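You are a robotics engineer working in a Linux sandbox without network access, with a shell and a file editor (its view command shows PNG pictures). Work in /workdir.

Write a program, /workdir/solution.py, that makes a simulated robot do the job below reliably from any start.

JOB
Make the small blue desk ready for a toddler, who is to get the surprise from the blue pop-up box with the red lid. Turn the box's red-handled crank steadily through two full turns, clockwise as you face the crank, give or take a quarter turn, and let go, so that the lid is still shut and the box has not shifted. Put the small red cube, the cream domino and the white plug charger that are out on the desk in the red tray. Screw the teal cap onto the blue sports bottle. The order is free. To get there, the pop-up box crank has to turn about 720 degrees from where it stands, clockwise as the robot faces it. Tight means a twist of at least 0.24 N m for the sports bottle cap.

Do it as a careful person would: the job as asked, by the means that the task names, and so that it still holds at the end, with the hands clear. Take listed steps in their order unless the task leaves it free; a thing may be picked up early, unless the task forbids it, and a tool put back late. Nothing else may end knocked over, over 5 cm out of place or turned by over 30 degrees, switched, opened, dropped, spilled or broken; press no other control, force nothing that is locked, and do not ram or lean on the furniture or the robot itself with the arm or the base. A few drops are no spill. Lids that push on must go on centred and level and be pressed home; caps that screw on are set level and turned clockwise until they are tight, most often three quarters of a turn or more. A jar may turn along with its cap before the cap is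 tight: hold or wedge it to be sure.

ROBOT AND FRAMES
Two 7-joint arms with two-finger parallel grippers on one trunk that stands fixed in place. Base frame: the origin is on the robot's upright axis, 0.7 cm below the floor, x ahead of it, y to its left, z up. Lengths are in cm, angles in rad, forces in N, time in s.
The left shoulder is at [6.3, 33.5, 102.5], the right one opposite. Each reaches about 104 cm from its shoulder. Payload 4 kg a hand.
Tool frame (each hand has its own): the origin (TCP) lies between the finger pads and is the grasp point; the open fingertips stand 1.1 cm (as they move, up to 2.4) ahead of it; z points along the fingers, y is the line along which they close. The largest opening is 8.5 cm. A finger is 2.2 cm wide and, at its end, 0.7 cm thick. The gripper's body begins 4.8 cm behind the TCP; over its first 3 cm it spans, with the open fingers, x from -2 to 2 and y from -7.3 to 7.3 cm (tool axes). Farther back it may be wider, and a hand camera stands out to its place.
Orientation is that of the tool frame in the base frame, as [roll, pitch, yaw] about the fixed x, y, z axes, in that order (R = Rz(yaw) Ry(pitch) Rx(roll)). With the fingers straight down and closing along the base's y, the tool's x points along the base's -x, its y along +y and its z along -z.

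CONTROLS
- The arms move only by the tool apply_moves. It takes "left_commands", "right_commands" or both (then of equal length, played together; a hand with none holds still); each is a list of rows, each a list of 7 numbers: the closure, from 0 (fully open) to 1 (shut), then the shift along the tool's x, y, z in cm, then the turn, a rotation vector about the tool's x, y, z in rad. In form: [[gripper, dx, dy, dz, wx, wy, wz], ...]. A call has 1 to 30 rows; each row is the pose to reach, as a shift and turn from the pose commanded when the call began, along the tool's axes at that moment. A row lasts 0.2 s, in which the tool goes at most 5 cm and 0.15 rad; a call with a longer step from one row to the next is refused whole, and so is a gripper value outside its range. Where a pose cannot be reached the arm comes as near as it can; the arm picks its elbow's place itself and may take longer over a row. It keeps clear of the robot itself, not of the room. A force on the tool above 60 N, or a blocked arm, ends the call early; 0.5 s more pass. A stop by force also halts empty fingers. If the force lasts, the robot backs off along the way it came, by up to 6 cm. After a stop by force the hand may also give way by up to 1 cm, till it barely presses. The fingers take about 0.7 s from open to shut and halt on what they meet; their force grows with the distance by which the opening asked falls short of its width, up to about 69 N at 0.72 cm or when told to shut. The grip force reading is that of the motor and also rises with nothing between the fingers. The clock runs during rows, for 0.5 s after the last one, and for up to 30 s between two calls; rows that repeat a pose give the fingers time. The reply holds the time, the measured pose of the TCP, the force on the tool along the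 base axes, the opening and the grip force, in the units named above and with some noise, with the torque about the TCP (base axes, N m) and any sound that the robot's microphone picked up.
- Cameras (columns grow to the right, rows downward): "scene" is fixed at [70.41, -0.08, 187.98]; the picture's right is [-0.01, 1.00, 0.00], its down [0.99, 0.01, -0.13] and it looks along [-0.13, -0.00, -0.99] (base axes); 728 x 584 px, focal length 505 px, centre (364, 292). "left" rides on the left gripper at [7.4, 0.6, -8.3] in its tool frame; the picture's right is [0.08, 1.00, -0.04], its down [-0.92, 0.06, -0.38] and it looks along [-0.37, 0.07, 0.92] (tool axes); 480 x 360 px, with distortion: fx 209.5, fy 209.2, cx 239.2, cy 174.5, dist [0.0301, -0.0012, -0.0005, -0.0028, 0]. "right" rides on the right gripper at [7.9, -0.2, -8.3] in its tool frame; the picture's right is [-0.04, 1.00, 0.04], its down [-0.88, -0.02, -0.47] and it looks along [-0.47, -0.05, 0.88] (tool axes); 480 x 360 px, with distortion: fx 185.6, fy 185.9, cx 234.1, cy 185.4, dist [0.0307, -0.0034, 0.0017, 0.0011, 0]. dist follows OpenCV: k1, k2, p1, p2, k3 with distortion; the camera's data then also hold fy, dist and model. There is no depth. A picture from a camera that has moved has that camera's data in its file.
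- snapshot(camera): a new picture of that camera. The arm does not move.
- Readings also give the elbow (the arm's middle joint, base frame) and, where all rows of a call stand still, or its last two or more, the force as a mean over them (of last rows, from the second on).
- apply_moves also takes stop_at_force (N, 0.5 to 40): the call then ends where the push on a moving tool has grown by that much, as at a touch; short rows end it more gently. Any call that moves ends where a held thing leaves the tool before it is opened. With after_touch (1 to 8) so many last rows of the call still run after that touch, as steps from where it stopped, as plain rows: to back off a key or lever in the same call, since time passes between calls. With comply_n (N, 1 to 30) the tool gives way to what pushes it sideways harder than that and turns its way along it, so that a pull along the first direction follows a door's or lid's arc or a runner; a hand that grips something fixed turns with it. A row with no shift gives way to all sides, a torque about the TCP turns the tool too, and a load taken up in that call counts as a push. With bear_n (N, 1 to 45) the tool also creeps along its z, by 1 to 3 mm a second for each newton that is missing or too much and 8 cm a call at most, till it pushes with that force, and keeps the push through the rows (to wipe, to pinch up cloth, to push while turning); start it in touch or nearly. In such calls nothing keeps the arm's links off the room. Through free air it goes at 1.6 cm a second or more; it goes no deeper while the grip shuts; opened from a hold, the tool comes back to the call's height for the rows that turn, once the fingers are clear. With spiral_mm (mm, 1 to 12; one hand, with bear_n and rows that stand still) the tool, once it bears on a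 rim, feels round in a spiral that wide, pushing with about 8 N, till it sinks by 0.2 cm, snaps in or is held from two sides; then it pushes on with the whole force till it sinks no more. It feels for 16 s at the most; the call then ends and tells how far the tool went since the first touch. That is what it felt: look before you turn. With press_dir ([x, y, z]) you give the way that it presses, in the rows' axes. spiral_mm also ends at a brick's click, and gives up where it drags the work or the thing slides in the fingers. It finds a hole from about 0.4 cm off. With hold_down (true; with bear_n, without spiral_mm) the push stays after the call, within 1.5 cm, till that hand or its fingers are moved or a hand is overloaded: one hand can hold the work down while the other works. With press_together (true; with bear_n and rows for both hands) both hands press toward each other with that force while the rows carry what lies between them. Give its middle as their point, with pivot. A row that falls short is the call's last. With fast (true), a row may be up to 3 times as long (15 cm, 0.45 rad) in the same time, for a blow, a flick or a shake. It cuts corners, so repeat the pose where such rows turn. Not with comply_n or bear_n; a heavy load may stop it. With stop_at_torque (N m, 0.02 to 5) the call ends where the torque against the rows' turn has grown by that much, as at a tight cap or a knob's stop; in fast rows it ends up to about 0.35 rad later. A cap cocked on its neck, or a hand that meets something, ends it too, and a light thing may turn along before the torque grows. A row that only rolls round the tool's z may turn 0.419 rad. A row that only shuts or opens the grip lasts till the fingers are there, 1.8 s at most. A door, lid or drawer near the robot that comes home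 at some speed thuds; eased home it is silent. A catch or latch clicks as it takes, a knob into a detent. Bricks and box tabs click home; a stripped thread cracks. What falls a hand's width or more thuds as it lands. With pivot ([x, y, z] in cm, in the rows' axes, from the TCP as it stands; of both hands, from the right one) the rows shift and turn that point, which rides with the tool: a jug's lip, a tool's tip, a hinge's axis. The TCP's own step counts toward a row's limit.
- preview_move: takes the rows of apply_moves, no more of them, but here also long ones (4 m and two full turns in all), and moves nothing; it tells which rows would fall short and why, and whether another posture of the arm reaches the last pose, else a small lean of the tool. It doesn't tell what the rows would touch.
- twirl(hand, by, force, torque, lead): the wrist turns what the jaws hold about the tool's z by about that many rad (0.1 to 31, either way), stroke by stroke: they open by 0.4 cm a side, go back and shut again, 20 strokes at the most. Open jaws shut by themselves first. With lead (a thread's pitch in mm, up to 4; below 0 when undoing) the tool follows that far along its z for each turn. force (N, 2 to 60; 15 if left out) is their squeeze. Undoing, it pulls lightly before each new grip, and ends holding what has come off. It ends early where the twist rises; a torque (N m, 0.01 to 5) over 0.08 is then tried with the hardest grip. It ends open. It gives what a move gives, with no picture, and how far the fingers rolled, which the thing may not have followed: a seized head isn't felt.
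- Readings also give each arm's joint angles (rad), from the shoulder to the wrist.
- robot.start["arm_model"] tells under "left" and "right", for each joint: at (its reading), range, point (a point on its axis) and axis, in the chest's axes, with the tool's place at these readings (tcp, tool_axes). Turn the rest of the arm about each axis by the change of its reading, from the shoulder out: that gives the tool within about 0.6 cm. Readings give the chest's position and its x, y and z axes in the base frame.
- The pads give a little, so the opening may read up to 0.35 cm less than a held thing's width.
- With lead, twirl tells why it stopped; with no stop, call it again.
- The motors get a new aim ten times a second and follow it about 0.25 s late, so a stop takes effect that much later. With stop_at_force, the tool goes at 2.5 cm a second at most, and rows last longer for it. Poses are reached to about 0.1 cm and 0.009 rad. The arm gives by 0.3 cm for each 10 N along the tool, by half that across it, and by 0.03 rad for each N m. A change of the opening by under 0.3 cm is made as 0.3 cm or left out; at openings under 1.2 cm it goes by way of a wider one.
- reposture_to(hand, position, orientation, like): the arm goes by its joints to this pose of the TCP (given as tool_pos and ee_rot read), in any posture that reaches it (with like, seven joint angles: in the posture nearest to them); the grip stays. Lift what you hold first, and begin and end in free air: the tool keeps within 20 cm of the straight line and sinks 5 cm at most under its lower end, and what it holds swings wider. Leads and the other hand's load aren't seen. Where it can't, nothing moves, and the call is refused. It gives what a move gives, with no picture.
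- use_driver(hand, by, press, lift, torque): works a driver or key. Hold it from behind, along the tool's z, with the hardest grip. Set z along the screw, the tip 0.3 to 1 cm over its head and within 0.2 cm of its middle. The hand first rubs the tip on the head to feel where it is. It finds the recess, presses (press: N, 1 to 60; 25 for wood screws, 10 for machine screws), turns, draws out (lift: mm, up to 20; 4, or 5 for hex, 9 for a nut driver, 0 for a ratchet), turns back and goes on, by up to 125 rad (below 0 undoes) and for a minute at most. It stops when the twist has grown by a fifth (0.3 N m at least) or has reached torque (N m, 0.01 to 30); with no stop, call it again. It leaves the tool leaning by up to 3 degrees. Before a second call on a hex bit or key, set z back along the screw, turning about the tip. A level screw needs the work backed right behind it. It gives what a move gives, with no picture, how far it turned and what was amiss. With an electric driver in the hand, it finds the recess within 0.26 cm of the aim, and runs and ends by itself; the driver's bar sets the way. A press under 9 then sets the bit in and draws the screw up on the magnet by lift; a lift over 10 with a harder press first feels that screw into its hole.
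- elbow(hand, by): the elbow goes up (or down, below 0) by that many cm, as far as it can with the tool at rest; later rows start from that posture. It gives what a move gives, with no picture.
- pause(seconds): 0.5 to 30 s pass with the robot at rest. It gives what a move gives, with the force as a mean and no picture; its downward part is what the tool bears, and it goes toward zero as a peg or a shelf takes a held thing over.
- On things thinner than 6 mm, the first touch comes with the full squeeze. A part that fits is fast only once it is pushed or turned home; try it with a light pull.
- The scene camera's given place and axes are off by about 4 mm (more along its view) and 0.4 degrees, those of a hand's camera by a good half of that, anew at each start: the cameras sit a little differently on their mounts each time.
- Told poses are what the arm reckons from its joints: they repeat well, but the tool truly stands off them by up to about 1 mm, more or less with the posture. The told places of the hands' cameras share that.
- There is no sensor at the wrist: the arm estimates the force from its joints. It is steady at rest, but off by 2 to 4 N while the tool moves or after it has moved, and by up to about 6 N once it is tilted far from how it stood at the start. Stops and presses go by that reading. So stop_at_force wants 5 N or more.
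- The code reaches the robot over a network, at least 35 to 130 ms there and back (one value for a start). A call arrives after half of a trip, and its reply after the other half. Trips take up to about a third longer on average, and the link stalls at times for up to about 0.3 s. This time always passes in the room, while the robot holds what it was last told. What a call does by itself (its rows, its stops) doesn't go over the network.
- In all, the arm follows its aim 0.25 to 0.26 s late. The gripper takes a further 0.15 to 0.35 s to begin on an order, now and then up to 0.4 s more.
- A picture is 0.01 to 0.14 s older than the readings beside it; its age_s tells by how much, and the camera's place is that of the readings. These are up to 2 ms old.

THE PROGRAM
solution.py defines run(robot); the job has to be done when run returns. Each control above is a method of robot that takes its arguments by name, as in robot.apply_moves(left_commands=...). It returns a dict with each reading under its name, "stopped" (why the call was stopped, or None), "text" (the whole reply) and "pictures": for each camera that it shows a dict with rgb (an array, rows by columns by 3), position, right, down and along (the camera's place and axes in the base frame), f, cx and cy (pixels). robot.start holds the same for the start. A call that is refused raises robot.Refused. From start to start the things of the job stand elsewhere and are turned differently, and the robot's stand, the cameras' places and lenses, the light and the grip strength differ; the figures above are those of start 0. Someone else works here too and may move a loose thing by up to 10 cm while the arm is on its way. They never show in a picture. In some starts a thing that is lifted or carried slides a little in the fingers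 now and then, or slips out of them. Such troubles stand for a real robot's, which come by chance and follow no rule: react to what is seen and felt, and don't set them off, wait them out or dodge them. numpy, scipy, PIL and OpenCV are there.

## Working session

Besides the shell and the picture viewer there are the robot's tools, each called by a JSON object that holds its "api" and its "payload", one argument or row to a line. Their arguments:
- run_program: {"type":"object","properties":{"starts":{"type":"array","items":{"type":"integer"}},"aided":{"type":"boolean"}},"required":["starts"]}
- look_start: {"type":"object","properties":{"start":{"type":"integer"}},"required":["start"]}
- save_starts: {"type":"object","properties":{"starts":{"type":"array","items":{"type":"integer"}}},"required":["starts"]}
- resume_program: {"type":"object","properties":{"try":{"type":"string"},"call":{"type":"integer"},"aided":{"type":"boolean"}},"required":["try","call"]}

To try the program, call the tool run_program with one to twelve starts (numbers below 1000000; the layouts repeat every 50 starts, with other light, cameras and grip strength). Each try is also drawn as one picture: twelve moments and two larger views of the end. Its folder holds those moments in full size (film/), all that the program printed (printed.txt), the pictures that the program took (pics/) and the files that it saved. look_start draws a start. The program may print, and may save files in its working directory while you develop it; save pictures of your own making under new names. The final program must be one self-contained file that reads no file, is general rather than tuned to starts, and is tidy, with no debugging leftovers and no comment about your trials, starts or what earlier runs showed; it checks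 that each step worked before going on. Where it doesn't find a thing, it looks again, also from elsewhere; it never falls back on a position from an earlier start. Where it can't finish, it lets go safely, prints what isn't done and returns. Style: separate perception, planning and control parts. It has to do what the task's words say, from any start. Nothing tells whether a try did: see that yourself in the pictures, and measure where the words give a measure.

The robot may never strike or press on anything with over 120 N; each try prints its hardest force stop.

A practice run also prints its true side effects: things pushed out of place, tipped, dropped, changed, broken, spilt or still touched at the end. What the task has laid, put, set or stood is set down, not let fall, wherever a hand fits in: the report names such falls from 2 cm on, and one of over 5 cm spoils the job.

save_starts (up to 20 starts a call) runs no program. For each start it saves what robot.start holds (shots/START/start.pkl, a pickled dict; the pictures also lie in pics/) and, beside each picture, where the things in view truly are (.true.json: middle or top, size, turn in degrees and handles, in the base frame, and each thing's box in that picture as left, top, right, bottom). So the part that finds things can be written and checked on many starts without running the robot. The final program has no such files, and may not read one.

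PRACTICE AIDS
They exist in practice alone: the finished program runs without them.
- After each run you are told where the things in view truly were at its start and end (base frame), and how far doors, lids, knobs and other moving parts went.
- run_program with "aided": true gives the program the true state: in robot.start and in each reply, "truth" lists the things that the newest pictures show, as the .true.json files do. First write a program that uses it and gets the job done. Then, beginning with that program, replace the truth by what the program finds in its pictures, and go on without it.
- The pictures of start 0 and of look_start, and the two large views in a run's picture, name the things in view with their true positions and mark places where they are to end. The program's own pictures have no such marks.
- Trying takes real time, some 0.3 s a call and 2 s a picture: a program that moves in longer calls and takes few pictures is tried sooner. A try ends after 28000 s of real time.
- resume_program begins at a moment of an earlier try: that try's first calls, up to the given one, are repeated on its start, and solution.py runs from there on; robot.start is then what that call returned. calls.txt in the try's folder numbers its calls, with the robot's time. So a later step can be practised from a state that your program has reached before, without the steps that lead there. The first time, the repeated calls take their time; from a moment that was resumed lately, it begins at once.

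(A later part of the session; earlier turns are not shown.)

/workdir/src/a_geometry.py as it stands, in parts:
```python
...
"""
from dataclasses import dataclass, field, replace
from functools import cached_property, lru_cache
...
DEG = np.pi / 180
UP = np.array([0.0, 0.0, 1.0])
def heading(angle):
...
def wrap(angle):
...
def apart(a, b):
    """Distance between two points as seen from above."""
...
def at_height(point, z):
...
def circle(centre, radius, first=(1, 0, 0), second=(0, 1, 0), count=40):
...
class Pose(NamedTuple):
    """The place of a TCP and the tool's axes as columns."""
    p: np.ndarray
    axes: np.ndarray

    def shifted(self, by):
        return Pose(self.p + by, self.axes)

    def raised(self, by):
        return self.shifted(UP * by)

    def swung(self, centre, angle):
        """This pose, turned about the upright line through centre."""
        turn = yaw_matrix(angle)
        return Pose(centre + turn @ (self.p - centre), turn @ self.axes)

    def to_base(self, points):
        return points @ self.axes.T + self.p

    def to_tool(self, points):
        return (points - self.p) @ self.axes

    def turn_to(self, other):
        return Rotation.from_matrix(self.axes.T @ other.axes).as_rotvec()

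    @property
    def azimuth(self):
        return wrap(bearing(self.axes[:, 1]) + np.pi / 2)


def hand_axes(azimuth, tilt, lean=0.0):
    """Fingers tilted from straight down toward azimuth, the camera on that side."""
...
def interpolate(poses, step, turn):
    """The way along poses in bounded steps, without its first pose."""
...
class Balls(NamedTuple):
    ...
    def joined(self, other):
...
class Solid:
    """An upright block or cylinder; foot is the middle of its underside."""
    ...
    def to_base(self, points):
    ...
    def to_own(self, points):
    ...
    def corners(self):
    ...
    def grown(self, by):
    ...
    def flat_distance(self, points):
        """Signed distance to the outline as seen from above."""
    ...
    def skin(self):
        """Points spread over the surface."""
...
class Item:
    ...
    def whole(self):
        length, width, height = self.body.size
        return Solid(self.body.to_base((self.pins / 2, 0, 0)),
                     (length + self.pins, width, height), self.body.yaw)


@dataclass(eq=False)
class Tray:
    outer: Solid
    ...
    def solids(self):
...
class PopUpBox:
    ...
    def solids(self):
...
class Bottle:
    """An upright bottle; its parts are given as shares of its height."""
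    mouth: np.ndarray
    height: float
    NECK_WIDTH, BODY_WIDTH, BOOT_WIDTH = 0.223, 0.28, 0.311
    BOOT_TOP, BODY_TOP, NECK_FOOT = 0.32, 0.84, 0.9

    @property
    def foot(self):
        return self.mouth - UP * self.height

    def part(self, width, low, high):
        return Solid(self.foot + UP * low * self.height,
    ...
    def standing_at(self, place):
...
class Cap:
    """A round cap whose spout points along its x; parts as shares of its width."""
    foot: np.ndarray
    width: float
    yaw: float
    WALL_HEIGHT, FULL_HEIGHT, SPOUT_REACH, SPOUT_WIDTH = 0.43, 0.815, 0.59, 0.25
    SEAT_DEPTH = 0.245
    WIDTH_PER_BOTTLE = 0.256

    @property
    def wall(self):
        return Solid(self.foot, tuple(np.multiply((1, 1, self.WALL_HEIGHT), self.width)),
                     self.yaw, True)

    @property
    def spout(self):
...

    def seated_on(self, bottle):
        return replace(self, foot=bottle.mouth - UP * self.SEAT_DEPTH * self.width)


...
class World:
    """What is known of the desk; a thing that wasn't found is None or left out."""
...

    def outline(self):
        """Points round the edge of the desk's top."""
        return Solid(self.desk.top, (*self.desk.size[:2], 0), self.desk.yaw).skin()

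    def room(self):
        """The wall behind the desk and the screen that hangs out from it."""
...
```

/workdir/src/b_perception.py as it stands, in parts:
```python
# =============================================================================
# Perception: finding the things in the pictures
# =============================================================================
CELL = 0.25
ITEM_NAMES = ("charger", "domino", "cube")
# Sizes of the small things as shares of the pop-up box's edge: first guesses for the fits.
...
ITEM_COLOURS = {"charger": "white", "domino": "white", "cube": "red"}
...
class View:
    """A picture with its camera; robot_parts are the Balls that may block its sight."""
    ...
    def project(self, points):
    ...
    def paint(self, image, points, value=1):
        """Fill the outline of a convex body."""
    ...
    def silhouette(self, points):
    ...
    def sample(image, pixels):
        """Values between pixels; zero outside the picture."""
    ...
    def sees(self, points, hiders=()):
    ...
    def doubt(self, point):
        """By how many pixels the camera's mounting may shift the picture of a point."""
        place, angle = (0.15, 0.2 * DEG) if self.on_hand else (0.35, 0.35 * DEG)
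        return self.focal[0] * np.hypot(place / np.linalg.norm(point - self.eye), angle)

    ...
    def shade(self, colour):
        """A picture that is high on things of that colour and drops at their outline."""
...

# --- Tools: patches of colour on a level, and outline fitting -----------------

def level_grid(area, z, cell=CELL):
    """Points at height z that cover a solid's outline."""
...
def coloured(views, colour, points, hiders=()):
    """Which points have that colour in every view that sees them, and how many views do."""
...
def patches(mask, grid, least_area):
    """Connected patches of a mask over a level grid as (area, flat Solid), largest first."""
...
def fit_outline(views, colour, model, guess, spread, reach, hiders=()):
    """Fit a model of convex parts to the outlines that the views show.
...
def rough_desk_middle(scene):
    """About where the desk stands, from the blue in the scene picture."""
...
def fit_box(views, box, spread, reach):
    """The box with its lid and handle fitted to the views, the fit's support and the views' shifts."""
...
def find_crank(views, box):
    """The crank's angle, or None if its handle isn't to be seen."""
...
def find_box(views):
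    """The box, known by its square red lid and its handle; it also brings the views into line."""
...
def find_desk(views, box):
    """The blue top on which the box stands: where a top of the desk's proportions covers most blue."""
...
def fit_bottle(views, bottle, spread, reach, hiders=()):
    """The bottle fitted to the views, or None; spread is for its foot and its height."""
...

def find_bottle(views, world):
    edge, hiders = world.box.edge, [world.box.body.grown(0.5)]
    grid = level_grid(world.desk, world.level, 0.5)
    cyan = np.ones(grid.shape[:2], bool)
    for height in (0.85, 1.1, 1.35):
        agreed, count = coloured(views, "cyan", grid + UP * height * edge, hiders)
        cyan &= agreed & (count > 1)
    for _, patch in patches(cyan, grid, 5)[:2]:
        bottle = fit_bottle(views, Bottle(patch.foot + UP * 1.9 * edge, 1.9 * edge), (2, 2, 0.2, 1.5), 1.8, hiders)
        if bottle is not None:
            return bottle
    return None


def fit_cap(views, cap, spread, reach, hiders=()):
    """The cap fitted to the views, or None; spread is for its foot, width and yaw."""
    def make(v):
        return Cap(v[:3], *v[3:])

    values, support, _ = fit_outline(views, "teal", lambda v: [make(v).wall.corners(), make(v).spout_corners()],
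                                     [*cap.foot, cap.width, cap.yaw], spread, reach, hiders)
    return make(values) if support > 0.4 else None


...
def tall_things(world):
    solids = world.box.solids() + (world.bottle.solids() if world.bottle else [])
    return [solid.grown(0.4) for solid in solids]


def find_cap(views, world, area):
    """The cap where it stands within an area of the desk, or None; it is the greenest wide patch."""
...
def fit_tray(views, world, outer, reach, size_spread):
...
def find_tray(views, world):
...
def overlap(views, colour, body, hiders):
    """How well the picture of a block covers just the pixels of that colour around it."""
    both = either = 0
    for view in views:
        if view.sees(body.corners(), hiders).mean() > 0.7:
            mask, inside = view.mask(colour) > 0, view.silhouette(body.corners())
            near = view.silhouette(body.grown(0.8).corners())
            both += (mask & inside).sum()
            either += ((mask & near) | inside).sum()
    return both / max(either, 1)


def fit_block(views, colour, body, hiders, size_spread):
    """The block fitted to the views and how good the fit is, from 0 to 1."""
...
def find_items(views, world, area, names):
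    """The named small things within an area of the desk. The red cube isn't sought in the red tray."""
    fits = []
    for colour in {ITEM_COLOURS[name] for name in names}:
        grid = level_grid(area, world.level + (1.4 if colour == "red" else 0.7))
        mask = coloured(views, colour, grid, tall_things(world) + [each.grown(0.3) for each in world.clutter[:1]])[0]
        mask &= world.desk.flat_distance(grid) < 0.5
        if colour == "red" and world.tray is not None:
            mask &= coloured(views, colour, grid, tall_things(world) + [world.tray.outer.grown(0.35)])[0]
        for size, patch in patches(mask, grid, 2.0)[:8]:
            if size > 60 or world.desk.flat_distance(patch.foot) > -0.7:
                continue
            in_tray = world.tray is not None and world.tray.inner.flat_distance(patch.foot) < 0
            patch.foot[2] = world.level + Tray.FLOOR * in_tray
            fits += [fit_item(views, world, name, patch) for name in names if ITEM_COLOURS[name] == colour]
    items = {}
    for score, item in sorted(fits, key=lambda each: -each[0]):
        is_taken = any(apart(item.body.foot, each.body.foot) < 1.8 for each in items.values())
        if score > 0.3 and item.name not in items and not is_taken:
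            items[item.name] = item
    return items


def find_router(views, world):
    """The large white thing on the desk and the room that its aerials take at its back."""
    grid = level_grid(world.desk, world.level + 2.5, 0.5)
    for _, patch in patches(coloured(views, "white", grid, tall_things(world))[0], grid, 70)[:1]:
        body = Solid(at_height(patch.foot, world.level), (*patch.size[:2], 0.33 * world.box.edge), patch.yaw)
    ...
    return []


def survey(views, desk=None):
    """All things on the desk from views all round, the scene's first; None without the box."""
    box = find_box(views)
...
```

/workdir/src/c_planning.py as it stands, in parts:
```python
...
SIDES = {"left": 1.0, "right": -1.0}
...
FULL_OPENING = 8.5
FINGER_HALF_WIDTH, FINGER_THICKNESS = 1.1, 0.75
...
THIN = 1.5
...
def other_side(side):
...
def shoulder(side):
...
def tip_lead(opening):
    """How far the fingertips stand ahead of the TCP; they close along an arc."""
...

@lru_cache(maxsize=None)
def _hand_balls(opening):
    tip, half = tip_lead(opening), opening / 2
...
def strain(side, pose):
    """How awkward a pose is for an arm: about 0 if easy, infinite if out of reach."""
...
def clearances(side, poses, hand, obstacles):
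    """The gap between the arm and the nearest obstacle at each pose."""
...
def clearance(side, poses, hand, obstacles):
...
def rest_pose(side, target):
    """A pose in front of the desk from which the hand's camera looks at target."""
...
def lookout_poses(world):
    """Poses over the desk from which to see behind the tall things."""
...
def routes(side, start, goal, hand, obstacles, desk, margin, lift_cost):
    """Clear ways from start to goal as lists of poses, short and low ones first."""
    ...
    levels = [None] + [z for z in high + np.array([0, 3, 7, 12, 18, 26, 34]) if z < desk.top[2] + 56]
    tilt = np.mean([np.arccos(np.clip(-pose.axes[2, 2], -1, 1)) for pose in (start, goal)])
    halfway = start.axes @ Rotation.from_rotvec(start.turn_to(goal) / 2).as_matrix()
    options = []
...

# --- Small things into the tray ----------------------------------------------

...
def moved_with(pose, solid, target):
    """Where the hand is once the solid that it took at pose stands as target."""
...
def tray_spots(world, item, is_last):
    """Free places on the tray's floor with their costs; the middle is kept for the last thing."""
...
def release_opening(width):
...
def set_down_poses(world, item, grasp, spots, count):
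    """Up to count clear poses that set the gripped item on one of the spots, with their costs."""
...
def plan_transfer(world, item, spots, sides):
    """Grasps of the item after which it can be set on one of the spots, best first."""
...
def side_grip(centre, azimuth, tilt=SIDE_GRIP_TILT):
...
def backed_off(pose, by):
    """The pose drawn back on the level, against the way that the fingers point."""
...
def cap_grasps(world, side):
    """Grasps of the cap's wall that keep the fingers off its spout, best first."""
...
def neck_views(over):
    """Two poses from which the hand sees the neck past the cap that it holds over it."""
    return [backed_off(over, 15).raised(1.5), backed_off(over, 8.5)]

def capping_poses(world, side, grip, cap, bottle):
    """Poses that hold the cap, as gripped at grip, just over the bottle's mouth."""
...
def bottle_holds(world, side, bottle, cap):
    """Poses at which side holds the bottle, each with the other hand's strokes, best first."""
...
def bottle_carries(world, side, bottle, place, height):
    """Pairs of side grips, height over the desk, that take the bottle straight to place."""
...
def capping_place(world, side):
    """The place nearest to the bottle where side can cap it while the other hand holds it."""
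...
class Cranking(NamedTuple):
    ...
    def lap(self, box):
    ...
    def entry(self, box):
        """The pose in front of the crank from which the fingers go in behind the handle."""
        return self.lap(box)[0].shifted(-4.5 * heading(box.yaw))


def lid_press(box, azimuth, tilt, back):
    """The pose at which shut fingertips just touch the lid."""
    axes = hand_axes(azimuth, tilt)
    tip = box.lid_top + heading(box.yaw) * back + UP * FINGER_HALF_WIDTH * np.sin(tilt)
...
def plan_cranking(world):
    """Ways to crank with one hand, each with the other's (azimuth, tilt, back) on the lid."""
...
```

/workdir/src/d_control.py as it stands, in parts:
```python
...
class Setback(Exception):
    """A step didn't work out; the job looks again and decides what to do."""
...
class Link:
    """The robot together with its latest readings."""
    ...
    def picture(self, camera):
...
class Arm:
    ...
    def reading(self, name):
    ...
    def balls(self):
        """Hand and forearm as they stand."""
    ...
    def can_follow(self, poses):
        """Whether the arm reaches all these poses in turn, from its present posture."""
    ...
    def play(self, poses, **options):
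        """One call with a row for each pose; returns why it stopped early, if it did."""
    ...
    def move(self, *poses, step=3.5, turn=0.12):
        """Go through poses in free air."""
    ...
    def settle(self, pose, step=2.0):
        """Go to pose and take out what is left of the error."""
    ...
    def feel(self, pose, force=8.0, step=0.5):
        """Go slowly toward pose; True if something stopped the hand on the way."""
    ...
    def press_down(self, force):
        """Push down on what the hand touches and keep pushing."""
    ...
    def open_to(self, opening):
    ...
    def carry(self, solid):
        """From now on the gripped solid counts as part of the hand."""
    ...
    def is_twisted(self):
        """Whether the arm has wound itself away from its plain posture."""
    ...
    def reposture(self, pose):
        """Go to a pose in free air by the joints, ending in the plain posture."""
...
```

```bash
cd /workdir && python3 - <<'E'
s=open('src/a_geometry.py').read()
s=s.replace('0.223, 0.28, 0.311','0.208, 0.28, 0.31').replace('WIDTH_PER_BOTTLE = 0.256','WIDTH_PER_BOTTLE = 0.2555')
s=s.replace('0.43, 0.815, 0.59, 0.25','0.42, 0.815, 0.59, 0.25')
s=s.replace('from dataclasses import','from contextlib import contextmanager\nfrom dataclasses import')
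s=s.replace('''    def outline(self):
        """Points round''','''    @property
    def is_capped(self):
        return self.cap is not None and self.cap.foot[2] > self.level + 10

    def outline(self):
        """Points round''')
s=s.replace('''    def seated_on(self, bottle):''','''    @classmethod
    def fitting(cls, bottle):
        return cls(bottle.mouth, cls.WIDTH_PER_BOTTLE * bottle.height, 0.0).seated_on(bottle)

    def seated_on(self, bottle):''')
open('src/a_geometry.py','w').write(s)

s=open('src/b_perception.py').read()
s=s.replace('(0.15, 0.2 * DEG) if self.on_hand','(0.04, 0.2 * DEG) if self.on_hand')
s=s.replace('''# --- Tools: patches''','''def camera_offset(view, pose):
    """How far a hand's camera sits from its told place, in tool axes.

    It is read off the light sides of the two finger pads while the hand is wide open.
    """
    (inner, outer), root = (4.31, 4.85), -2.66
    edges = []
    for side in (-1, 1):
        edges += [(side * inner, z, side, 0) for z in np.linspace(root + 0.3, 0.5, 10)]
        edges += [(side * outer, z, -side, 0) for z in np.linspace(root + 0.3, -0.8, 10)]
        edges += [(side * y, root, 0, 1) for y in np.linspace(inner + 0.1, outer - 0.1, 10)]
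    points = np.array([(1.1, y, z) for y, z, _, _ in edges])
    inward = 0.08 * np.array([(0, y, z) for _, _, y, z in edges])
    best = np.zeros(3)
    for step, count in ((0.1, 8), (0.02, 5)):
        offsets = best + step * np.array(list(product(range(-count, count + 1), repeat=3)))
        light, dark = (view.sample(view.shade("white"), view.project(pose.to_base(each - offsets[:, None])))
                       for each in (points + inward, points - inward))
        best = offsets[(light - dark).sum(axis=1).argmax()]
    return best


# --- Tools: patches''')
a=s.index('def find_bottle('); b=s.index('def fit_cap(')
s=s[:a]+'''def find_bottle(views, world, height=None):
    """The bottle where it stands on the desk, or None; its height may be known already."""
    edge, hiders = world.box.edge, [world.box.body.grown(0.5)]
    grid = level_grid(world.desk, world.level, 0.5)
    cyan = np.ones(grid.shape[:2], bool)
    for share in (0.85, 1.1, 1.35):
        agreed, count = coloured(views, "cyan", grid + UP * share * edge, hiders)
        cyan &= agreed & (count > 1)
    height, doubt = (1.9 * edge, 1.5) if height is None else (height, 0.001)
    for _, patch in patches(cyan, grid, 5)[:2]:
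        bottle = fit_bottle(views, Bottle(patch.foot + UP * height, height), (2, 2, 0.001, doubt), 1.8, hiders)
        if bottle is not None:
            return bottle
    return None


def fit_neck(views, bottle, hiders):
    """The bottle with its mouth measured in close views, or None."""
    def neck(v):
        return Bottle(v[:3], v[3]).neck

    def model(v):
        shoulder_ring = circle(neck(v).foot, 0.54 * neck(v).size[0])
        return [neck(v).corners(), np.vstack([Bottle(v[:3], v[3]).body.corners(), shoulder_ring])]

    values, support, _ = fit_outline(views, "cyan", model, [*bottle.mouth, bottle.height],
                                     (0.6, 0.6, 0.6, 0.3), 1.0, hiders)
    return Bottle(values[:3], values[2] - bottle.foot[2]) if support > 0.45 else None


def is_mouth_bare(views, bottle):
    """Whether the top of the neck shows the bottle's own colour."""
    points = circle(bottle.mouth - UP * 0.6, 0.3 * bottle.neck.size[0])
    seen = np.concatenate([view.sample(view.mask("cyan"), view.project(points))[view.sees(points)]
                           for view in views])
    return len(seen) == 0 or seen.mean() > 0.5


'''+s[b:]
a=s.index('def survey(')
s=s[:a]+'''def survey(views, known=None):
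    """All things on the desk from views all round, the scene's first; None without the box.

    The desk and the bottle's height are taken over from what is known.
    """
    box = find_box(views)
    if box is None:
        return None
    world = World(known.desk if known else find_desk(views, box), box)
    for view in views:
        view.desk_outline = world.outline()
    world.bottle = find_bottle(views, world, known.bottle.height if known and known.bottle else None)
    if world.bottle is None or is_mouth_bare(views, world.bottle):
        world.cap = find_cap(views, world, world.desk.grown(1))
    else:
        world.cap = Cap.fitting(world.bottle)
    world.clutter = find_router(views, world)
    world.tray = find_tray(views, world)
    world.items = find_items(views, world, world.desk.grown(2), ITEM_NAMES)
    return world
'''
s=s.replace('mask &= world.desk.flat_distance(grid) < 0.5','mask &= world.desk.flat_distance(grid) < 1.5')
s=s.replace('world.desk.flat_distance(patch.foot) > -0.7','world.desk.flat_distance(patch.foot) > 0')
s=s.replace('ITEM_NAMES = ("charger", "domino", "cube")','ITEM_NAMES = ("domino", "charger", "cube")')
s=s.replace('''def find_router(''','''def follow_item(views, world, item):
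    """The item measured anew where it is expected, or None if it isn't there."""
    body, score = fit_block(views, ITEM_COLOURS[item.name], item.body, tall_things(world), 0.03)
    return replace(item, body=body) if score > 0.3 else None


def find_router(''')
s=s.replace('''    solids = world.box.solids() + (world.bottle.solids() if world.bottle else [])
    return [solid.grown(0.4) for solid in solids]''','''    things = [world.box, world.bottle, world.cap if world.is_capped else None]
    return [solid.grown(0.4) for thing in things if thing is not None for solid in thing.solids()]''')
s=s.replace('''        if view.sees(body.corners(), hiders).mean() > 0.7:
            mask, inside = view.mask(colour) > 0, view.silhouette(body.corners())
            near = view.silhouette(body.grown(0.8).corners())''','''        if view.sees(body.skin(), hiders).mean() > 0.6:
            mask = view.mask(colour) > 0
            inside, near = (view.silhouette(each.corners()) & (view.clear > 0) for each in (body, body.grown(0.8)))''')
open('src/b_perception.py','w').write(s)
E
cat > src/e_job.py <<'E'
# =============================================================================
# The job
# =============================================================================

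class Station:
    """The robot at the desk: what it knows, how it looks about and how its hands get around."""

    def __init__(self, robot):
        self.link = Link(robot)
        self.arms = {side: Arm(self.link, side) for side in SIDES}
        pictures = robot.start["pictures"]
        self.camera_offsets = {side: camera_offset(View(pictures[side]), arm.pose)
                               for side, arm in self.arms.items()}
        middle = rough_desk_middle(View(pictures["scene"]))
        self.rest_poses = {side: rest_pose(side, middle) for side in SIDES}
        self.world = None
        self.is_level_felt = False

    def view(self, camera):
        left, right = (arm.balls() for arm in self.arms.values())
        view = View(self.link.picture(camera), left.joined(right))
        if camera in self.arms:
            view.eye = view.eye + self.arms[camera].pose.axes @ self.camera_offsets[camera]
        if self.world is not None:
            view.desk_outline = self.world.outline()
        return view

    def look_round(self, more_views=()):
        """Survey the desk with both hands at rest."""
        views = [self.view(camera) for camera in ("scene", *SIDES)]
        world = survey(views + list(more_views), self.world)
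        if world is None:
            raise Setback("the pop-up box isn't to be seen")
        self.world = world

    def look_from_elsewhere(self):
        """Survey the desk with further views from other places."""
        views = []
        if self.world is None:
            for side, arm in self.arms.items():
                arm.move(self.rest_poses[side].shifted((0, -14 * SIDES[side], 0)))
                views.append(self.view(side))
                arm.move(self.rest_poses[side])
        else:
            for side, pose in lookout_poses(self.world):
                self.rest(self.arms[other_side(side)])
                self.travel(self.arms[side], pose)
                views.append(self.view(side))
            self.rest(*self.arms.values())
        self.look_round(views)

    def obstacles(self, arm, *but):
        return self.world.obstacles(*but) + [self.world.desk, self.arms[other_side(arm.side)].balls()]

    def travel(self, arm, goal, *but, low=False):
        """Take a hand to goal, clear of everything but the things named; low keeps a load near the desk."""
        margin, lift_cost, step = (1.2, 4.0, 2.5) if low else (2.5, 0.0, 3.5)
        ways = routes(arm.side, arm.pose, goal, arm.hand, self.obstacles(arm, *but),
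                      self.world.desk, margin, lift_cost)
        for way in islice(ways, 8):
            if arm.can_follow(way):
                arm.move(*way, step=step)
                return
        raise Setback(f"there is no clear way for the {arm.side} hand")

    def rest(self, *arms):
        """Take empty hands out of the way."""
        for arm in arms:
            pose = self.rest_poses[arm.side]
            if self.world is not None and np.linalg.norm(arm.pose.p - pose.p) > 2:
                way_out = escape(arm.side, arm.pose, arm.hand, self.obstacles(arm))
                if way_out is not None:
                    arm.move(way_out, step=1.5)
                self.travel(arm, pose)
            if self.world is None or arm.is_twisted():
                arm.reposture(pose)
            arm.open_to(FULL_OPENING)

    @contextmanager
    def carrying(self, arm, solid, *names):
        """The gripped thing is part of the hand for now; after a setback it is put back."""
        taken_at = arm.pose
        arm.carry(solid)
        try:
            yield
        except Setback:
            if arm.load is not None:
                self.put_back(arm, taken_at, names)
            raise

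    def put_back(self, arm, pose, names):
        if apart(arm.pose.p, pose.p) > 1:
            arm.move(arm.pose.raised(2), step=1.0)
            self.travel(arm, pose.raised(2), *names, low=True)
        arm.feel(pose)
        arm.open_to(min(arm.opening + 1.5, FULL_OPENING))


class Stowing:
    """Put one small thing in the tray."""

    def __init__(self, station, name):
        self.station, self.name = station, name
        self.attempts = 0
        self.laid = None

    def __str__(self):
        return f"putting the {self.name} in the tray"

    def is_done(self):
        world = self.station.world
        item = world.items.get(self.name)
        if item is None:
            return self.laid is not None
        return world.tray is not None and world.tray.holds(item)

    def is_in_sight(self):
        world = self.station.world
        return self.name in world.items and world.tray is not None

    def attempt(self):
        station, world = self.station, self.station.world
        item = world.items[self.name]
        for find_spots in (self._tray_spots, desk_spots):
            grasps = plan_transfer(world, item, find_spots(world, item), SIDES)
            if grasps:
                break
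        else:
            raise Setback(f"no hand can take the {self.name}")
        grasp = grasps[(self.attempts // 2) % len(grasps)]
        arm = station.arms[grasp.side]
        grasp = self._pick(arm, grasp)
        with station.carrying(arm, world.items[self.name].whole, self.name):
            arm.move(arm.pose.raised(3), step=1.0)
            self._set_down(arm, grasp, find_spots)
        arm.move(arm.pose.raised(5), step=1.5)

    def _tray_spots(self, world, item):
        waiting = [each for each in world.items.values() if not world.tray.holds(each)]
        return tray_spots(world, item, is_last=len(waiting) < 2)

    def _follow(self, arm, pose):
        """Look at the item from close by and return the grasp pose for where it now lies."""
        world = self.station.world
        item = world.items[self.name]
        seen = follow_item([self.station.view(arm.side)], world, item)
        if seen is None:
            raise Setback(f"the {self.name} isn't where it was")
        world.items[self.name] = seen
        return moved_with(pose, item.body, seen.body)

    def _pick(self, arm, grasp):
        station, pose = self.station, grasp.pose
        arm.open_to(grasp.opening)
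        station.travel(arm, grasp.above)
        near = station.world.items[self.name].body.size[2] + 1.5
        for _ in range(2):
            pose = self._follow(arm, pose)
            arm.settle(pose.shifted(-near * pose.axes[:, 2]))
        if station.world.items[self.name].body.size[2] < THIN:
            pose = self._touch_desk(arm, pose)
        elif arm.feel(pose) and np.linalg.norm(arm.pose.p - pose.p) > 0.5:
            raise Setback(f"the fingers met something beside the {self.name}")
        if not arm.grip(grasp.width, 0.7):
            arm.open_to(grasp.opening)
            raise Setback(f"the fingers didn't close on the {self.name}")
        return grasp._replace(pose=arm.pose, width=arm.opening)

    def _touch_desk(self, arm, pose):
        """Feel for the desk beside a flat item, and hold the fingertips just over it."""
        world = self.station.world
        arm.settle(pose.raised(1.3))
        if not arm.feel(pose.raised(-2.0), step=0.3):
            raise Setback("the fingers didn't find the desk")
        error = lowest_tip(arm.pose, arm.opening) - world.level
        if abs(error) > (0.4 if self.station.is_level_felt else 1.3):
            self.station.is_level_felt = False
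            raise Setback(f"the fingers met something beside the {self.name}")
        world.raise_level(error)
        self.station.is_level_felt = True
        arm.settle(pose.raised(error))
        return pose.raised(error)

    def _set_down(self, arm, grasp, find_spots):
        station, world = self.station, self.station.world
        item = world.items[self.name]
        for _ in range(4):
            options = set_down_poses(world, item, grasp, find_spots(world, item), 1)
            if not options:
                raise Setback(f"there is no place for the {self.name}")
            pose, spot = options[0][1]
            station.travel(arm, pose.raised(3.2), self.name, low=True)
            before = world.tray.outer
            world.tray = self._find_tray(arm)
            if apart(before.foot, world.tray.outer.foot) < 1.5:
                break
        else:
            raise Setback("the tray doesn't stay in its place")
        if find_spots is not desk_spots:
            pose = moved_with(pose, before, world.tray.outer)
            spot = Solid(world.tray.outer.to_base(before.to_own(spot.foot)), spot.size, spot.yaw)
        arm.settle(pose.raised(2.6))
        if arm.feel(pose.raised(-0.15), step=0.4) and arm.pose.p[2] > pose.p[2] + 1.0:
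            raise Setback(f"the {self.name} met something on its way down")
        arm.open_to(release_opening(grasp.width))
        self.laid = world.items[self.name] = item.lying_as(spot)

    def _find_tray(self, arm):
        """The tray as the hand sees it; the other cameras help if it isn't where it was."""
        station, world = self.station, self.station.world
        views = [station.view(arm.side)]
        tray = fit_tray(views, world, world.tray.outer, 1.0, 0.1)
        if tray is None:
            tray = find_tray(views + [station.view("scene"), station.view(other_side(arm.side))], world)
        if tray is None:
            raise Setback("the tray isn't to be seen")
        return tray


class Capping:
    """Screw the cap onto the bottle: one hand holds the bottle and the other turns the cap.

    A bottle that only one hand reaches is brought nearer and put back afterwards.
    """
    TIGHT_TWIST = 1.0
    LEAST_TURN, MOST_TURN = 150 * DEG, 900 * DEG

    def __init__(self, station):
        self.station = station
        self.attempts = 0
        self.turned = 0.0
        self.is_tight = False
        self.bottle_home = None

    def __str__(self):
        return "putting the bottle back" if self.is_tight else "screwing the cap onto the bottle"

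    def is_done(self):
        return self.is_tight and self.station.world.is_capped and self.bottle_home is None

    def is_in_sight(self):
        return self.station.world.bottle is not None and self.station.world.cap is not None

    def attempt(self):
        station, world = self.station, self.station.world
        if not world.is_capped:
            self.turned, self.is_tight = 0.0, False
        side = min(SIDES, key=lambda each: apart(world.bottle.foot, shoulder(each)) + 12 * SIDES[each])
        arm, holder = station.arms[side], station.arms[other_side(side)]
        if not self.is_tight:
            self._bring_within_reach(arm)
            with self._holding_bottle(holder) as azimuths:
                if not world.is_capped:
                    self._set_cap(arm)
                self._screw(arm, holder, azimuths)
            station.rest(holder)
        if self.bottle_home is not None:
            self._carry_bottle(arm, self.bottle_home)
            self.bottle_home = None

    def _bring_within_reach(self, arm):
        world = self.station.world
        place = capping_place(world, arm.side)
        if place is None:
            raise Setback("there is no place where both hands reach the bottle")
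        if apart(place, world.bottle.foot) > 1:
            self._carry_bottle(arm, place)

    def _reach_round_bottle(self, arm, pose):
        """Look at the bottle from the side and put the open fingers round it."""
        station, world = self.station, self.station.world
        arm.open_to(FULL_OPENING)
        station.travel(arm, backed_off(pose, 9))
        seen = fit_bottle([station.view(arm.side)], world.bottle, (0.5, 0.5, 0.001, 0.001), 1.0,
                          [world.box.body] + (world.cap.solids() if world.is_capped else []))
        if seen is None:
            raise Setback("the bottle isn't where it was")
        pose, world.bottle = pose.shifted(seen.mouth - world.bottle.mouth), seen
        arm.settle(backed_off(pose, 6))
        arm.move(pose, step=0.7)

    def _carry_bottle(self, arm, place):
        """Take the bottle by its top and carry it just over the desk."""
        station, world = self.station, self.station.world
        top = world.cap.wall if world.is_capped else world.bottle.neck
        carries = bottle_carries(world, arm.side, world.bottle, place, top.middle[2] - world.level)
        if not carries:
            raise Setback("there is no clear way for the bottle")
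        start, end = carries[0]
        self._reach_round_bottle(arm, start)
        if self.bottle_home is None:
            self.bottle_home = world.bottle.foot
        try:
            if not arm.grip(top.size[0], 0.7):
                raise Setback("the fingers didn't close on the bottle")
            arm.carry(top)
            arm.move(arm.pose.raised(0.6), step=0.3)
            arm.move(end.raised(0.6), step=1.0)
        finally:
            if arm.load is not None:
                arm.feel(Pose(at_height(arm.pose.p, end.p[2]), end.axes), step=0.2)
            arm.open_to(FULL_OPENING)
            world.stand_bottle(world.bottle.standing_at(arm.pose.p))
            arm.move(backed_off(arm.pose, 7), step=1.0)

    @contextmanager
    def _holding_bottle(self, holder):
        """Hold the bottle's body; gives the azimuths at which the other hand has room."""
        world = self.station.world
        holds = bottle_holds(world, holder.side, world.bottle, world.cap)
        if not holds:
            raise Setback("the second hand doesn't reach the bottle")
        pose, azimuths = holds[0]
        self._reach_round_bottle(holder, pose)
        try:
            if not holder.grip(world.bottle.body.size[0], 0.7):
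                raise Setback("the fingers didn't close on the bottle")
            yield azimuths
        finally:
            holder.open_to(FULL_OPENING)
            holder.move(backed_off(holder.pose, 9), step=1.0)

    def _pick_cap(self, arm):
        station, world = self.station, self.station.world
        grasp = next((each for each in cap_grasps(world, arm.side)
                      if capping_poses(world, arm.side, each.pose, world.cap, world.bottle)), None)
        if grasp is None:
            raise Setback("the hand can't take the cap")
        arm.open_to(FULL_OPENING)
        station.travel(arm, grasp.above)
        seen = fit_cap([station.view(arm.side)], world.cap, (0.7, 0.7, 0.05, 0.1, 0.1), 0.9, tall_things(world))
        if seen is None:
            raise Setback("the cap isn't where it was")
        shift, world.cap = at_height(seen.foot - world.cap.foot, 0), seen
        arm.settle(grasp.above.shifted(shift))
        if arm.feel(grasp.pose.shifted(shift)) and arm.pose.p[2] > grasp.pose.p[2] + 0.5:
            raise Setback("the fingers met something beside the cap")
        if not arm.grip(seen.width, 0.5):
            arm.open_to(FULL_OPENING)
            raise Setback("the fingers didn't close on the cap")

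    def _set_cap(self, arm):
        """Fetch the cap and set it level on the neck."""
        station, world = self.station, self.station.world
        self._pick_cap(arm)
        grip = arm.pose
        with station.carrying(arm, world.cap.solids()[0], "cap"):
            poses = capping_poses(world, arm.side, grip, world.cap, world.bottle)
            if not poses:
                raise Setback("the hand can't bring the cap to the bottle")
            arm.move(grip.raised(4), step=1.0)
            over, held = self._aim_cap(arm, grip, poses[0])
            arm.move(over.raised(0.5), step=1.5)
            arm.settle(over)
            seat = Cap.SEAT_DEPTH * world.cap.width
            arm.feel(over.raised(-1 - seat - 0.8), force=6.0, step=0.25)
            sunk = world.bottle.mouth[2] - arm.pose.to_base(held)[2]
            if not 0.4 * seat < sunk < seat + 0.6:
                arm.move(over.raised(0.5), step=1.0)
                raise Setback("the cap didn't go onto the neck")
            arm.open_to(FULL_OPENING)
        world.cap = world.cap.seated_on(world.bottle)
        arm.move(backed_off(arm.pose, 7).raised(1), step=1.0)

    def _aim_cap(self, arm, grip, over):
        """Measure the neck and the held cap with the same camera.

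        Returns the pose that holds the cap 1 cm over the mouth, and the cap's foot in tool axes.
        """
        station, world = self.station, self.station.world
        views, feet = [], []
        for pose in neck_views(over):
            station.travel(arm, pose, "cap")
            views.append(station.view(arm.side))
            expected = Cap(arm.pose.to_base(grip.to_tool(world.cap.foot) * (1, 0, 1)), world.cap.width,
                           world.cap.yaw + arm.pose.azimuth - grip.azimuth)
            seen = fit_cap(views[-1:], expected, (0.4, 0.4, 0.1, 0.02, 0.1), 0.6)
            if seen is not None:
                feet.append(arm.pose.to_tool(seen.foot))
            for part in ((seen or expected).wall, (seen or expected).spout):
                views[-1].paint(views[-1].clear, part.grown(0.2).corners(), 0)
        bottle = fit_neck(views, world.bottle, [])
        if bottle is None or not feet:
            raise Setback("the neck and the cap aren't both to be seen")
        world.bottle, held = bottle, feet[-1] * (1, 0, 1)
        return over.shifted(bottle.mouth + UP - over.to_base(held)), held

    def _screw(self, arm, holder, azimuths):
        """Turn the cap clockwise, stroke by stroke, until it has twice refused to turn on."""
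        station = self.station
        centre = station.world.cap.seated_on(station.world.bottle).wall.middle
        first = side_grip(centre, azimuths[0])
        station.travel(arm, backed_off(first, 7))
        refusals = 0
        try:
            while refusals < 2:
                if self.turned > self.MOST_TURN:
                    raise Setback("the cap turns without getting tight")
                arm.settle(first, step=1.0)
                if not arm.grip(station.world.cap.width, 0.5):
                    raise Setback("the fingers didn't close on the cap")
                turned, is_stuck = self._stroke(arm, holder, centre, azimuths[0] - azimuths[-1])
                self.turned += turned
                refusals = refusals + 1 if is_stuck else 0
                arm.open_to(FULL_OPENING)
        finally:
            arm.open_to(FULL_OPENING)
            arm.move(backed_off(arm.pose, 8), step=1.0)
        self.is_tight = True

    def _stroke(self, arm, holder, centre, angle):
        """One stroke; returns how far the hand turned and whether the twist stopped it."""
        start, calm = arm.pose, twist_between(arm, holder)
        for done in np.arange(5 * DEG, angle + DEG, 5 * DEG):
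            pose = start.swung(centre, -done).raised(-0.2)
            arm.play([pose] * 3)
            if twist_between(arm, holder) - calm > self.TIGHT_TWIST:
                arm.play([pose.swung(centre, 3 * DEG)] * 2)
                return done, True
        return angle, False


class Winding:
    """Turn the crank twice while the other hand keeps the box in its place."""
    GOAL, TOLERANCE = 720 * DEG, 25 * DEG
    LONGEST_RUN = 280 * DEG
    LID_FORCE = 18.0

    def __init__(self, station):
        self.station = station
        self.attempts = 0
        self.first_angle = station.world.box.crank
        self.turned = self.pushed = 0.0

    def __str__(self):
        return f"turning the crank twice (it has turned {self.turned / DEG:.0f} degrees)"

    def is_done(self):
        self._count(self.station.world.box.crank)
        return self.turned > self.GOAL - 2 * self.TOLERANCE

    def is_in_sight(self):
        return True

    def _count(self, angle):
        """The crank stands at angle, somewhere on the way that it was last pushed."""
        middle = self.turned + self.pushed / 2
        self.turned, self.pushed = middle + wrap(angle - self.first_angle - middle), 0.0

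    def attempt(self):
        station, world = self.station, self.station.world
        plans = plan_cranking(world)
        if not plans:
            raise Setback("no hand reaches the crank")
        cranking, press = plans[(self.attempts // 2) % len(plans)]
        arm, holder = station.arms[cranking.side], station.arms[other_side(cranking.side)]
        for each in (arm, holder):
            each.open_to(0.0)
        station.travel(holder, lid_press(world.box, *press).raised(5))
        station.travel(arm, cranking.lookout(world.box))
        self._measure_box([station.view(side) for side in SIDES], 0.5)
        if not holder.feel(lid_press(world.box, *press).raised(-1.5), force=6.0):
            raise Setback("the hand didn't find the lid")
        holder.press_down(self.LID_FORCE)
        try:
            for _ in range(8):
                self._measure_box([station.view(arm.side)], 0.1)
                if self.turned > self.GOAL - self.TOLERANCE:
                    break
                left = self.GOAL - self.turned
                self._push(arm, cranking, left / np.ceil(left / self.LONGEST_RUN))
        finally:
            holder.move(holder.pose.raised(5), step=1.0)

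    def _measure_box(self, views, doubt):
        world = self.station.world
        crank = find_crank(views, world.box)
        if crank is None:
            raise Setback("the crank's handle isn't to be seen")
        box, support, _ = fit_box(views, replace(world.box, crank=crank),
                                  np.r_[np.multiply((1, 1, 1, 0.4, 0.04), doubt), 0.2], 0.8)
        if support < 0.5:
            raise Setback("the box isn't where it was")
        world.box = box
        self._count(box.crank)

    def _push(self, arm, cranking, angle):
        """Go in behind the handle, push it on by angle at an even pace and come out again."""
        box = self.station.world.box
        behind = box.crank - 30 * DEG
        arm.settle(cranking.entry(box))
        if arm.feel(cranking.pose(box, behind), force=6.0):
            raise Setback("the fingers met the crank on their way in")
        self.pushed = angle
        arm.move(*(cranking.pose(box, each) for each in np.arange(behind, box.crank + angle, 5.2 * DEG)))
        box = replace(box, crank=box.crank + angle)
        arm.move(cranking.pose(box, box.crank - 15 * DEG), cranking.lap(box)[0], cranking.entry(box), step=1.0)
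        arm.move(cranking.lookout(box))


def work_through(station, tasks, most_attempts=6):
    """Attempt the open tasks, looking at the desk anew after each attempt."""
    while True:
        waiting = [task for task in tasks if not task.is_done() and task.attempts < most_attempts]
        if not waiting:
            return
        task = min(waiting, key=lambda each: each.attempts // 3)
        try:
            if not task.is_in_sight():
                station.look_from_elsewhere()
            if not task.is_in_sight():
                task.attempts += 2
                raise Setback("not all that it needs is to be seen")
            if not task.is_done():
                task.attempt()
        except Setback as setback:
            print(f"Setback in {task}: {setback}.")
        task.attempts += 1
        station.rest(*station.arms.values())
        station.look_round()


def run(robot):
    station = Station(robot)
    tasks = None
    try:
        station.rest(*station.arms.values())
        try:
            station.look_round()
        except Setback:
            station.look_from_elsewhere()
        tasks = [Stowing(station, name) for name in ITEM_NAMES] + [Capping(station), Winding(station)]
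        work_through(station, tasks)
    except Setback as setback:
        print(f"Stopped: {setback}.")
    undone = ["the whole job"] if tasks is None else [str(task) for task in tasks if not task.is_done()]
    print(f"Not done: {'; '.join(undone)}." if undone else "The desk is ready.")
E
python3 - <<'E'
s=open('/workdir/src/a_geometry.py').read()
s=s.replace('''(length + self.pins, width, height), self.body.yaw)
''','''(length + self.pins, width, height), self.body.yaw)

    def lying_as(self, whole):
        return replace(self, body=Solid(whole.to_base((-self.pins / 2, 0, 0)), self.body.size, whole.yaw))
''')
s=s.replace('''    def outline(self):
        """Points round''','''    def raise_level(self, by):
        """Correct the desk's height, and with it that of the small things on it."""
        self.desk = replace(self.desk, size=tuple(self.desk.size + UP * by))
        for solid in [item.body for item in self.items.values()] + [self.tray.outer]:
            solid.foot = solid.foot + UP * by
        if self.bottle is not None:
            self.bottle.height -= by

    def stand_bottle(self, bottle):
        self.bottle = bottle
        if self.is_capped:
            self.cap = self.cap.seated_on(bottle)

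    def outline(self):
        """Points round''')
open('/workdir/src/a_geometry.py','w').write(s)
s=open('/workdir/src/c_planning.py').read()
s=s.replace('''@lru_cache(maxsize=None)
def _hand''','''def lowest_tip(pose, opening):
    """The height of the lowest corner of the fingertips."""
    return pose.p[2] + pose.axes[2, 2] * tip_lead(opening) - FINGER_HALF_WIDTH * abs(pose.axes[2, 0])


@lru_cache(maxsize=None)
def _hand''')
s=s.replace('''    tilt = np.mean([np.arccos(np.clip(-pose.axes[2, 2], -1, 1)) for pose in (start, goal)])
''','')
s=s.replace('''# --- Small things into the tray''','''def escape(side, pose, hand, obstacles):
    """The end of the freest short way out of a tight place; None if the hand is free already."""
    if clearance(side, [pose], hand, obstacles) > 1.2:
        return None
    ends = [pose.shifted(-6 * pose.axes[:, 2]), pose.raised(6), backed_off(pose, 6)]
    return max(ends, key=lambda end: clearances(side, interpolate([pose, end], 1.0, 1.0), hand, obstacles).sum()
               - min(strain(side, end), 20))


# --- Small things into the tray''')
s=s.replace('''    return [backed_off(over, 15).raised(1.5), backed_off(over, 8.5)]''','''    across = 4 * over.axes[:, 1]
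    return [backed_off(over, 13).shifted(across).raised(1.5), backed_off(over, 11).shifted(-across).raised(0.5)]''')
s=s.replace('''        return self.lap(box)[0].shifted(-4.5 * heading(box.yaw))
''','''        return self.lap(box)[0].shifted(-4.5 * heading(box.yaw))

    def lookout(self, box):
        """The pose in front of the crank from which the hand sees the handle wherever it stands."""
        return self.entry(replace(box, crank=self.roll + 50 * DEG))
''')
open('/workdir/src/c_planning.py','w').write(s)
s=open('/workdir/src/d_control.py').read()
s=s.rstrip()+'''


def twist_between(arm, holder):
    """The torque with which one hand turns clockwise, seen from above, against the other."""
    return float(arm.reading("ft_torque")[2] - holder.reading("ft_torque")[2]) / 2


'''
open('/workdir/src/d_control.py','w').write(s)
E
cd /workdir; grep -h -E "^(g|-?[0-9]\.[0-9]+) cap" runs/00[678]*/printed.txt | cut -c1-170 | tail -16; tail -c 300 src/b_perception.py | cat -A | tail -3
```

```text
g cap 101.8 -88.0 0 bot [82.4, -18.3] 54.0 0 rel 218.0 F [0.5, 0.5, -2.5] T -0.25 w 7.13  []
-1.0 cap 101.8 -89.0 0 bot [82.3, -18.3] 53.0 0 rel 218.0 F [2.0, -1.7, -3.2] T 0.79 w 7.07  []
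-0.42 cap 101.8 -90.0 0 bot [82.3, -18.4] 52.0 0 rel 218.0 F [2.6, 0.8, -1.0] T 0.38 w 7.07  []
-0.6 cap 101.8 -90.0 0 bot [82.2, -18.4] 52.0 0 rel 218.0 F [4.3, 1.0, -2.1] T 0.62 w 7.05  []
-0.63 cap 101.8 -90.0 0 bot [82.2, -18.4] 51.0 0 rel 219.0 F [2.6, 0.3, -1.7] T 0.7 w 6.99  []
-1.54 cap 101.8 -92.0 0 bot [82.2, -18.5] 50.0 0 rel 218.0 F [1.0, 2.8, -3.3] T 1.32 w 6.99  []
-1.51 cap 101.8 -93.0 0 bot [82.2, -18.4] 49.0 0 rel 218.0 F [2.2, 2.5, -3.4] T 1.66 w 6.97  []
-1.84 cap 101.8 -95.0 0 bot [82.2, -18.4] 47.0 0 rel 218.0 F [2.8, 2.3, -2.1] T 1.97 w 6.97  []
-1.94 cap 101.8 -97.0 0 bot [82.2, -18.4] 45.0 0 rel 218.0 F [2.3, 1.7, -3.8] T 2.34 w 6.97  []
-2.63 cap 101.9 -98.0 0 bot [82.2, -18.5] 44.0 0 rel 218.0 F [0.8, 3.4, -3.0] T 2.7 w 6.97  []
-2.96 cap 101.8 -100.0 0 bot [82.1, -18.4] 43.0 0 rel 217.0 F [-0.4, 3.4, -3.4] T 3.19 w 6.99  []
-2.35 cap 101.8 -99.0 0 bot [82.2, -18.4] 43.0 0 rel 218.0 F [3.2, 1.5, -3.2] T 2.57 w 7.07  []
-2.27 cap 101.8 -99.0 0 bot [82.2, -18.3] 43.0 0 rel 218.0 F [3.0, 0.3, -3.3] T 2.63 w 7.07  []
-2.59 cap 101.8 -99.0 0 bot [82.2, -18.2] 43.0 1 rel 218.0 F [2.5, -0.5, -1.6] T 2.93 w 7.13  []
    world.tray = find_tray(views, world)$
    world.items = find_items(views, world, world.desk.grown(2), ITEM_NAMES)$
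    return world$
```

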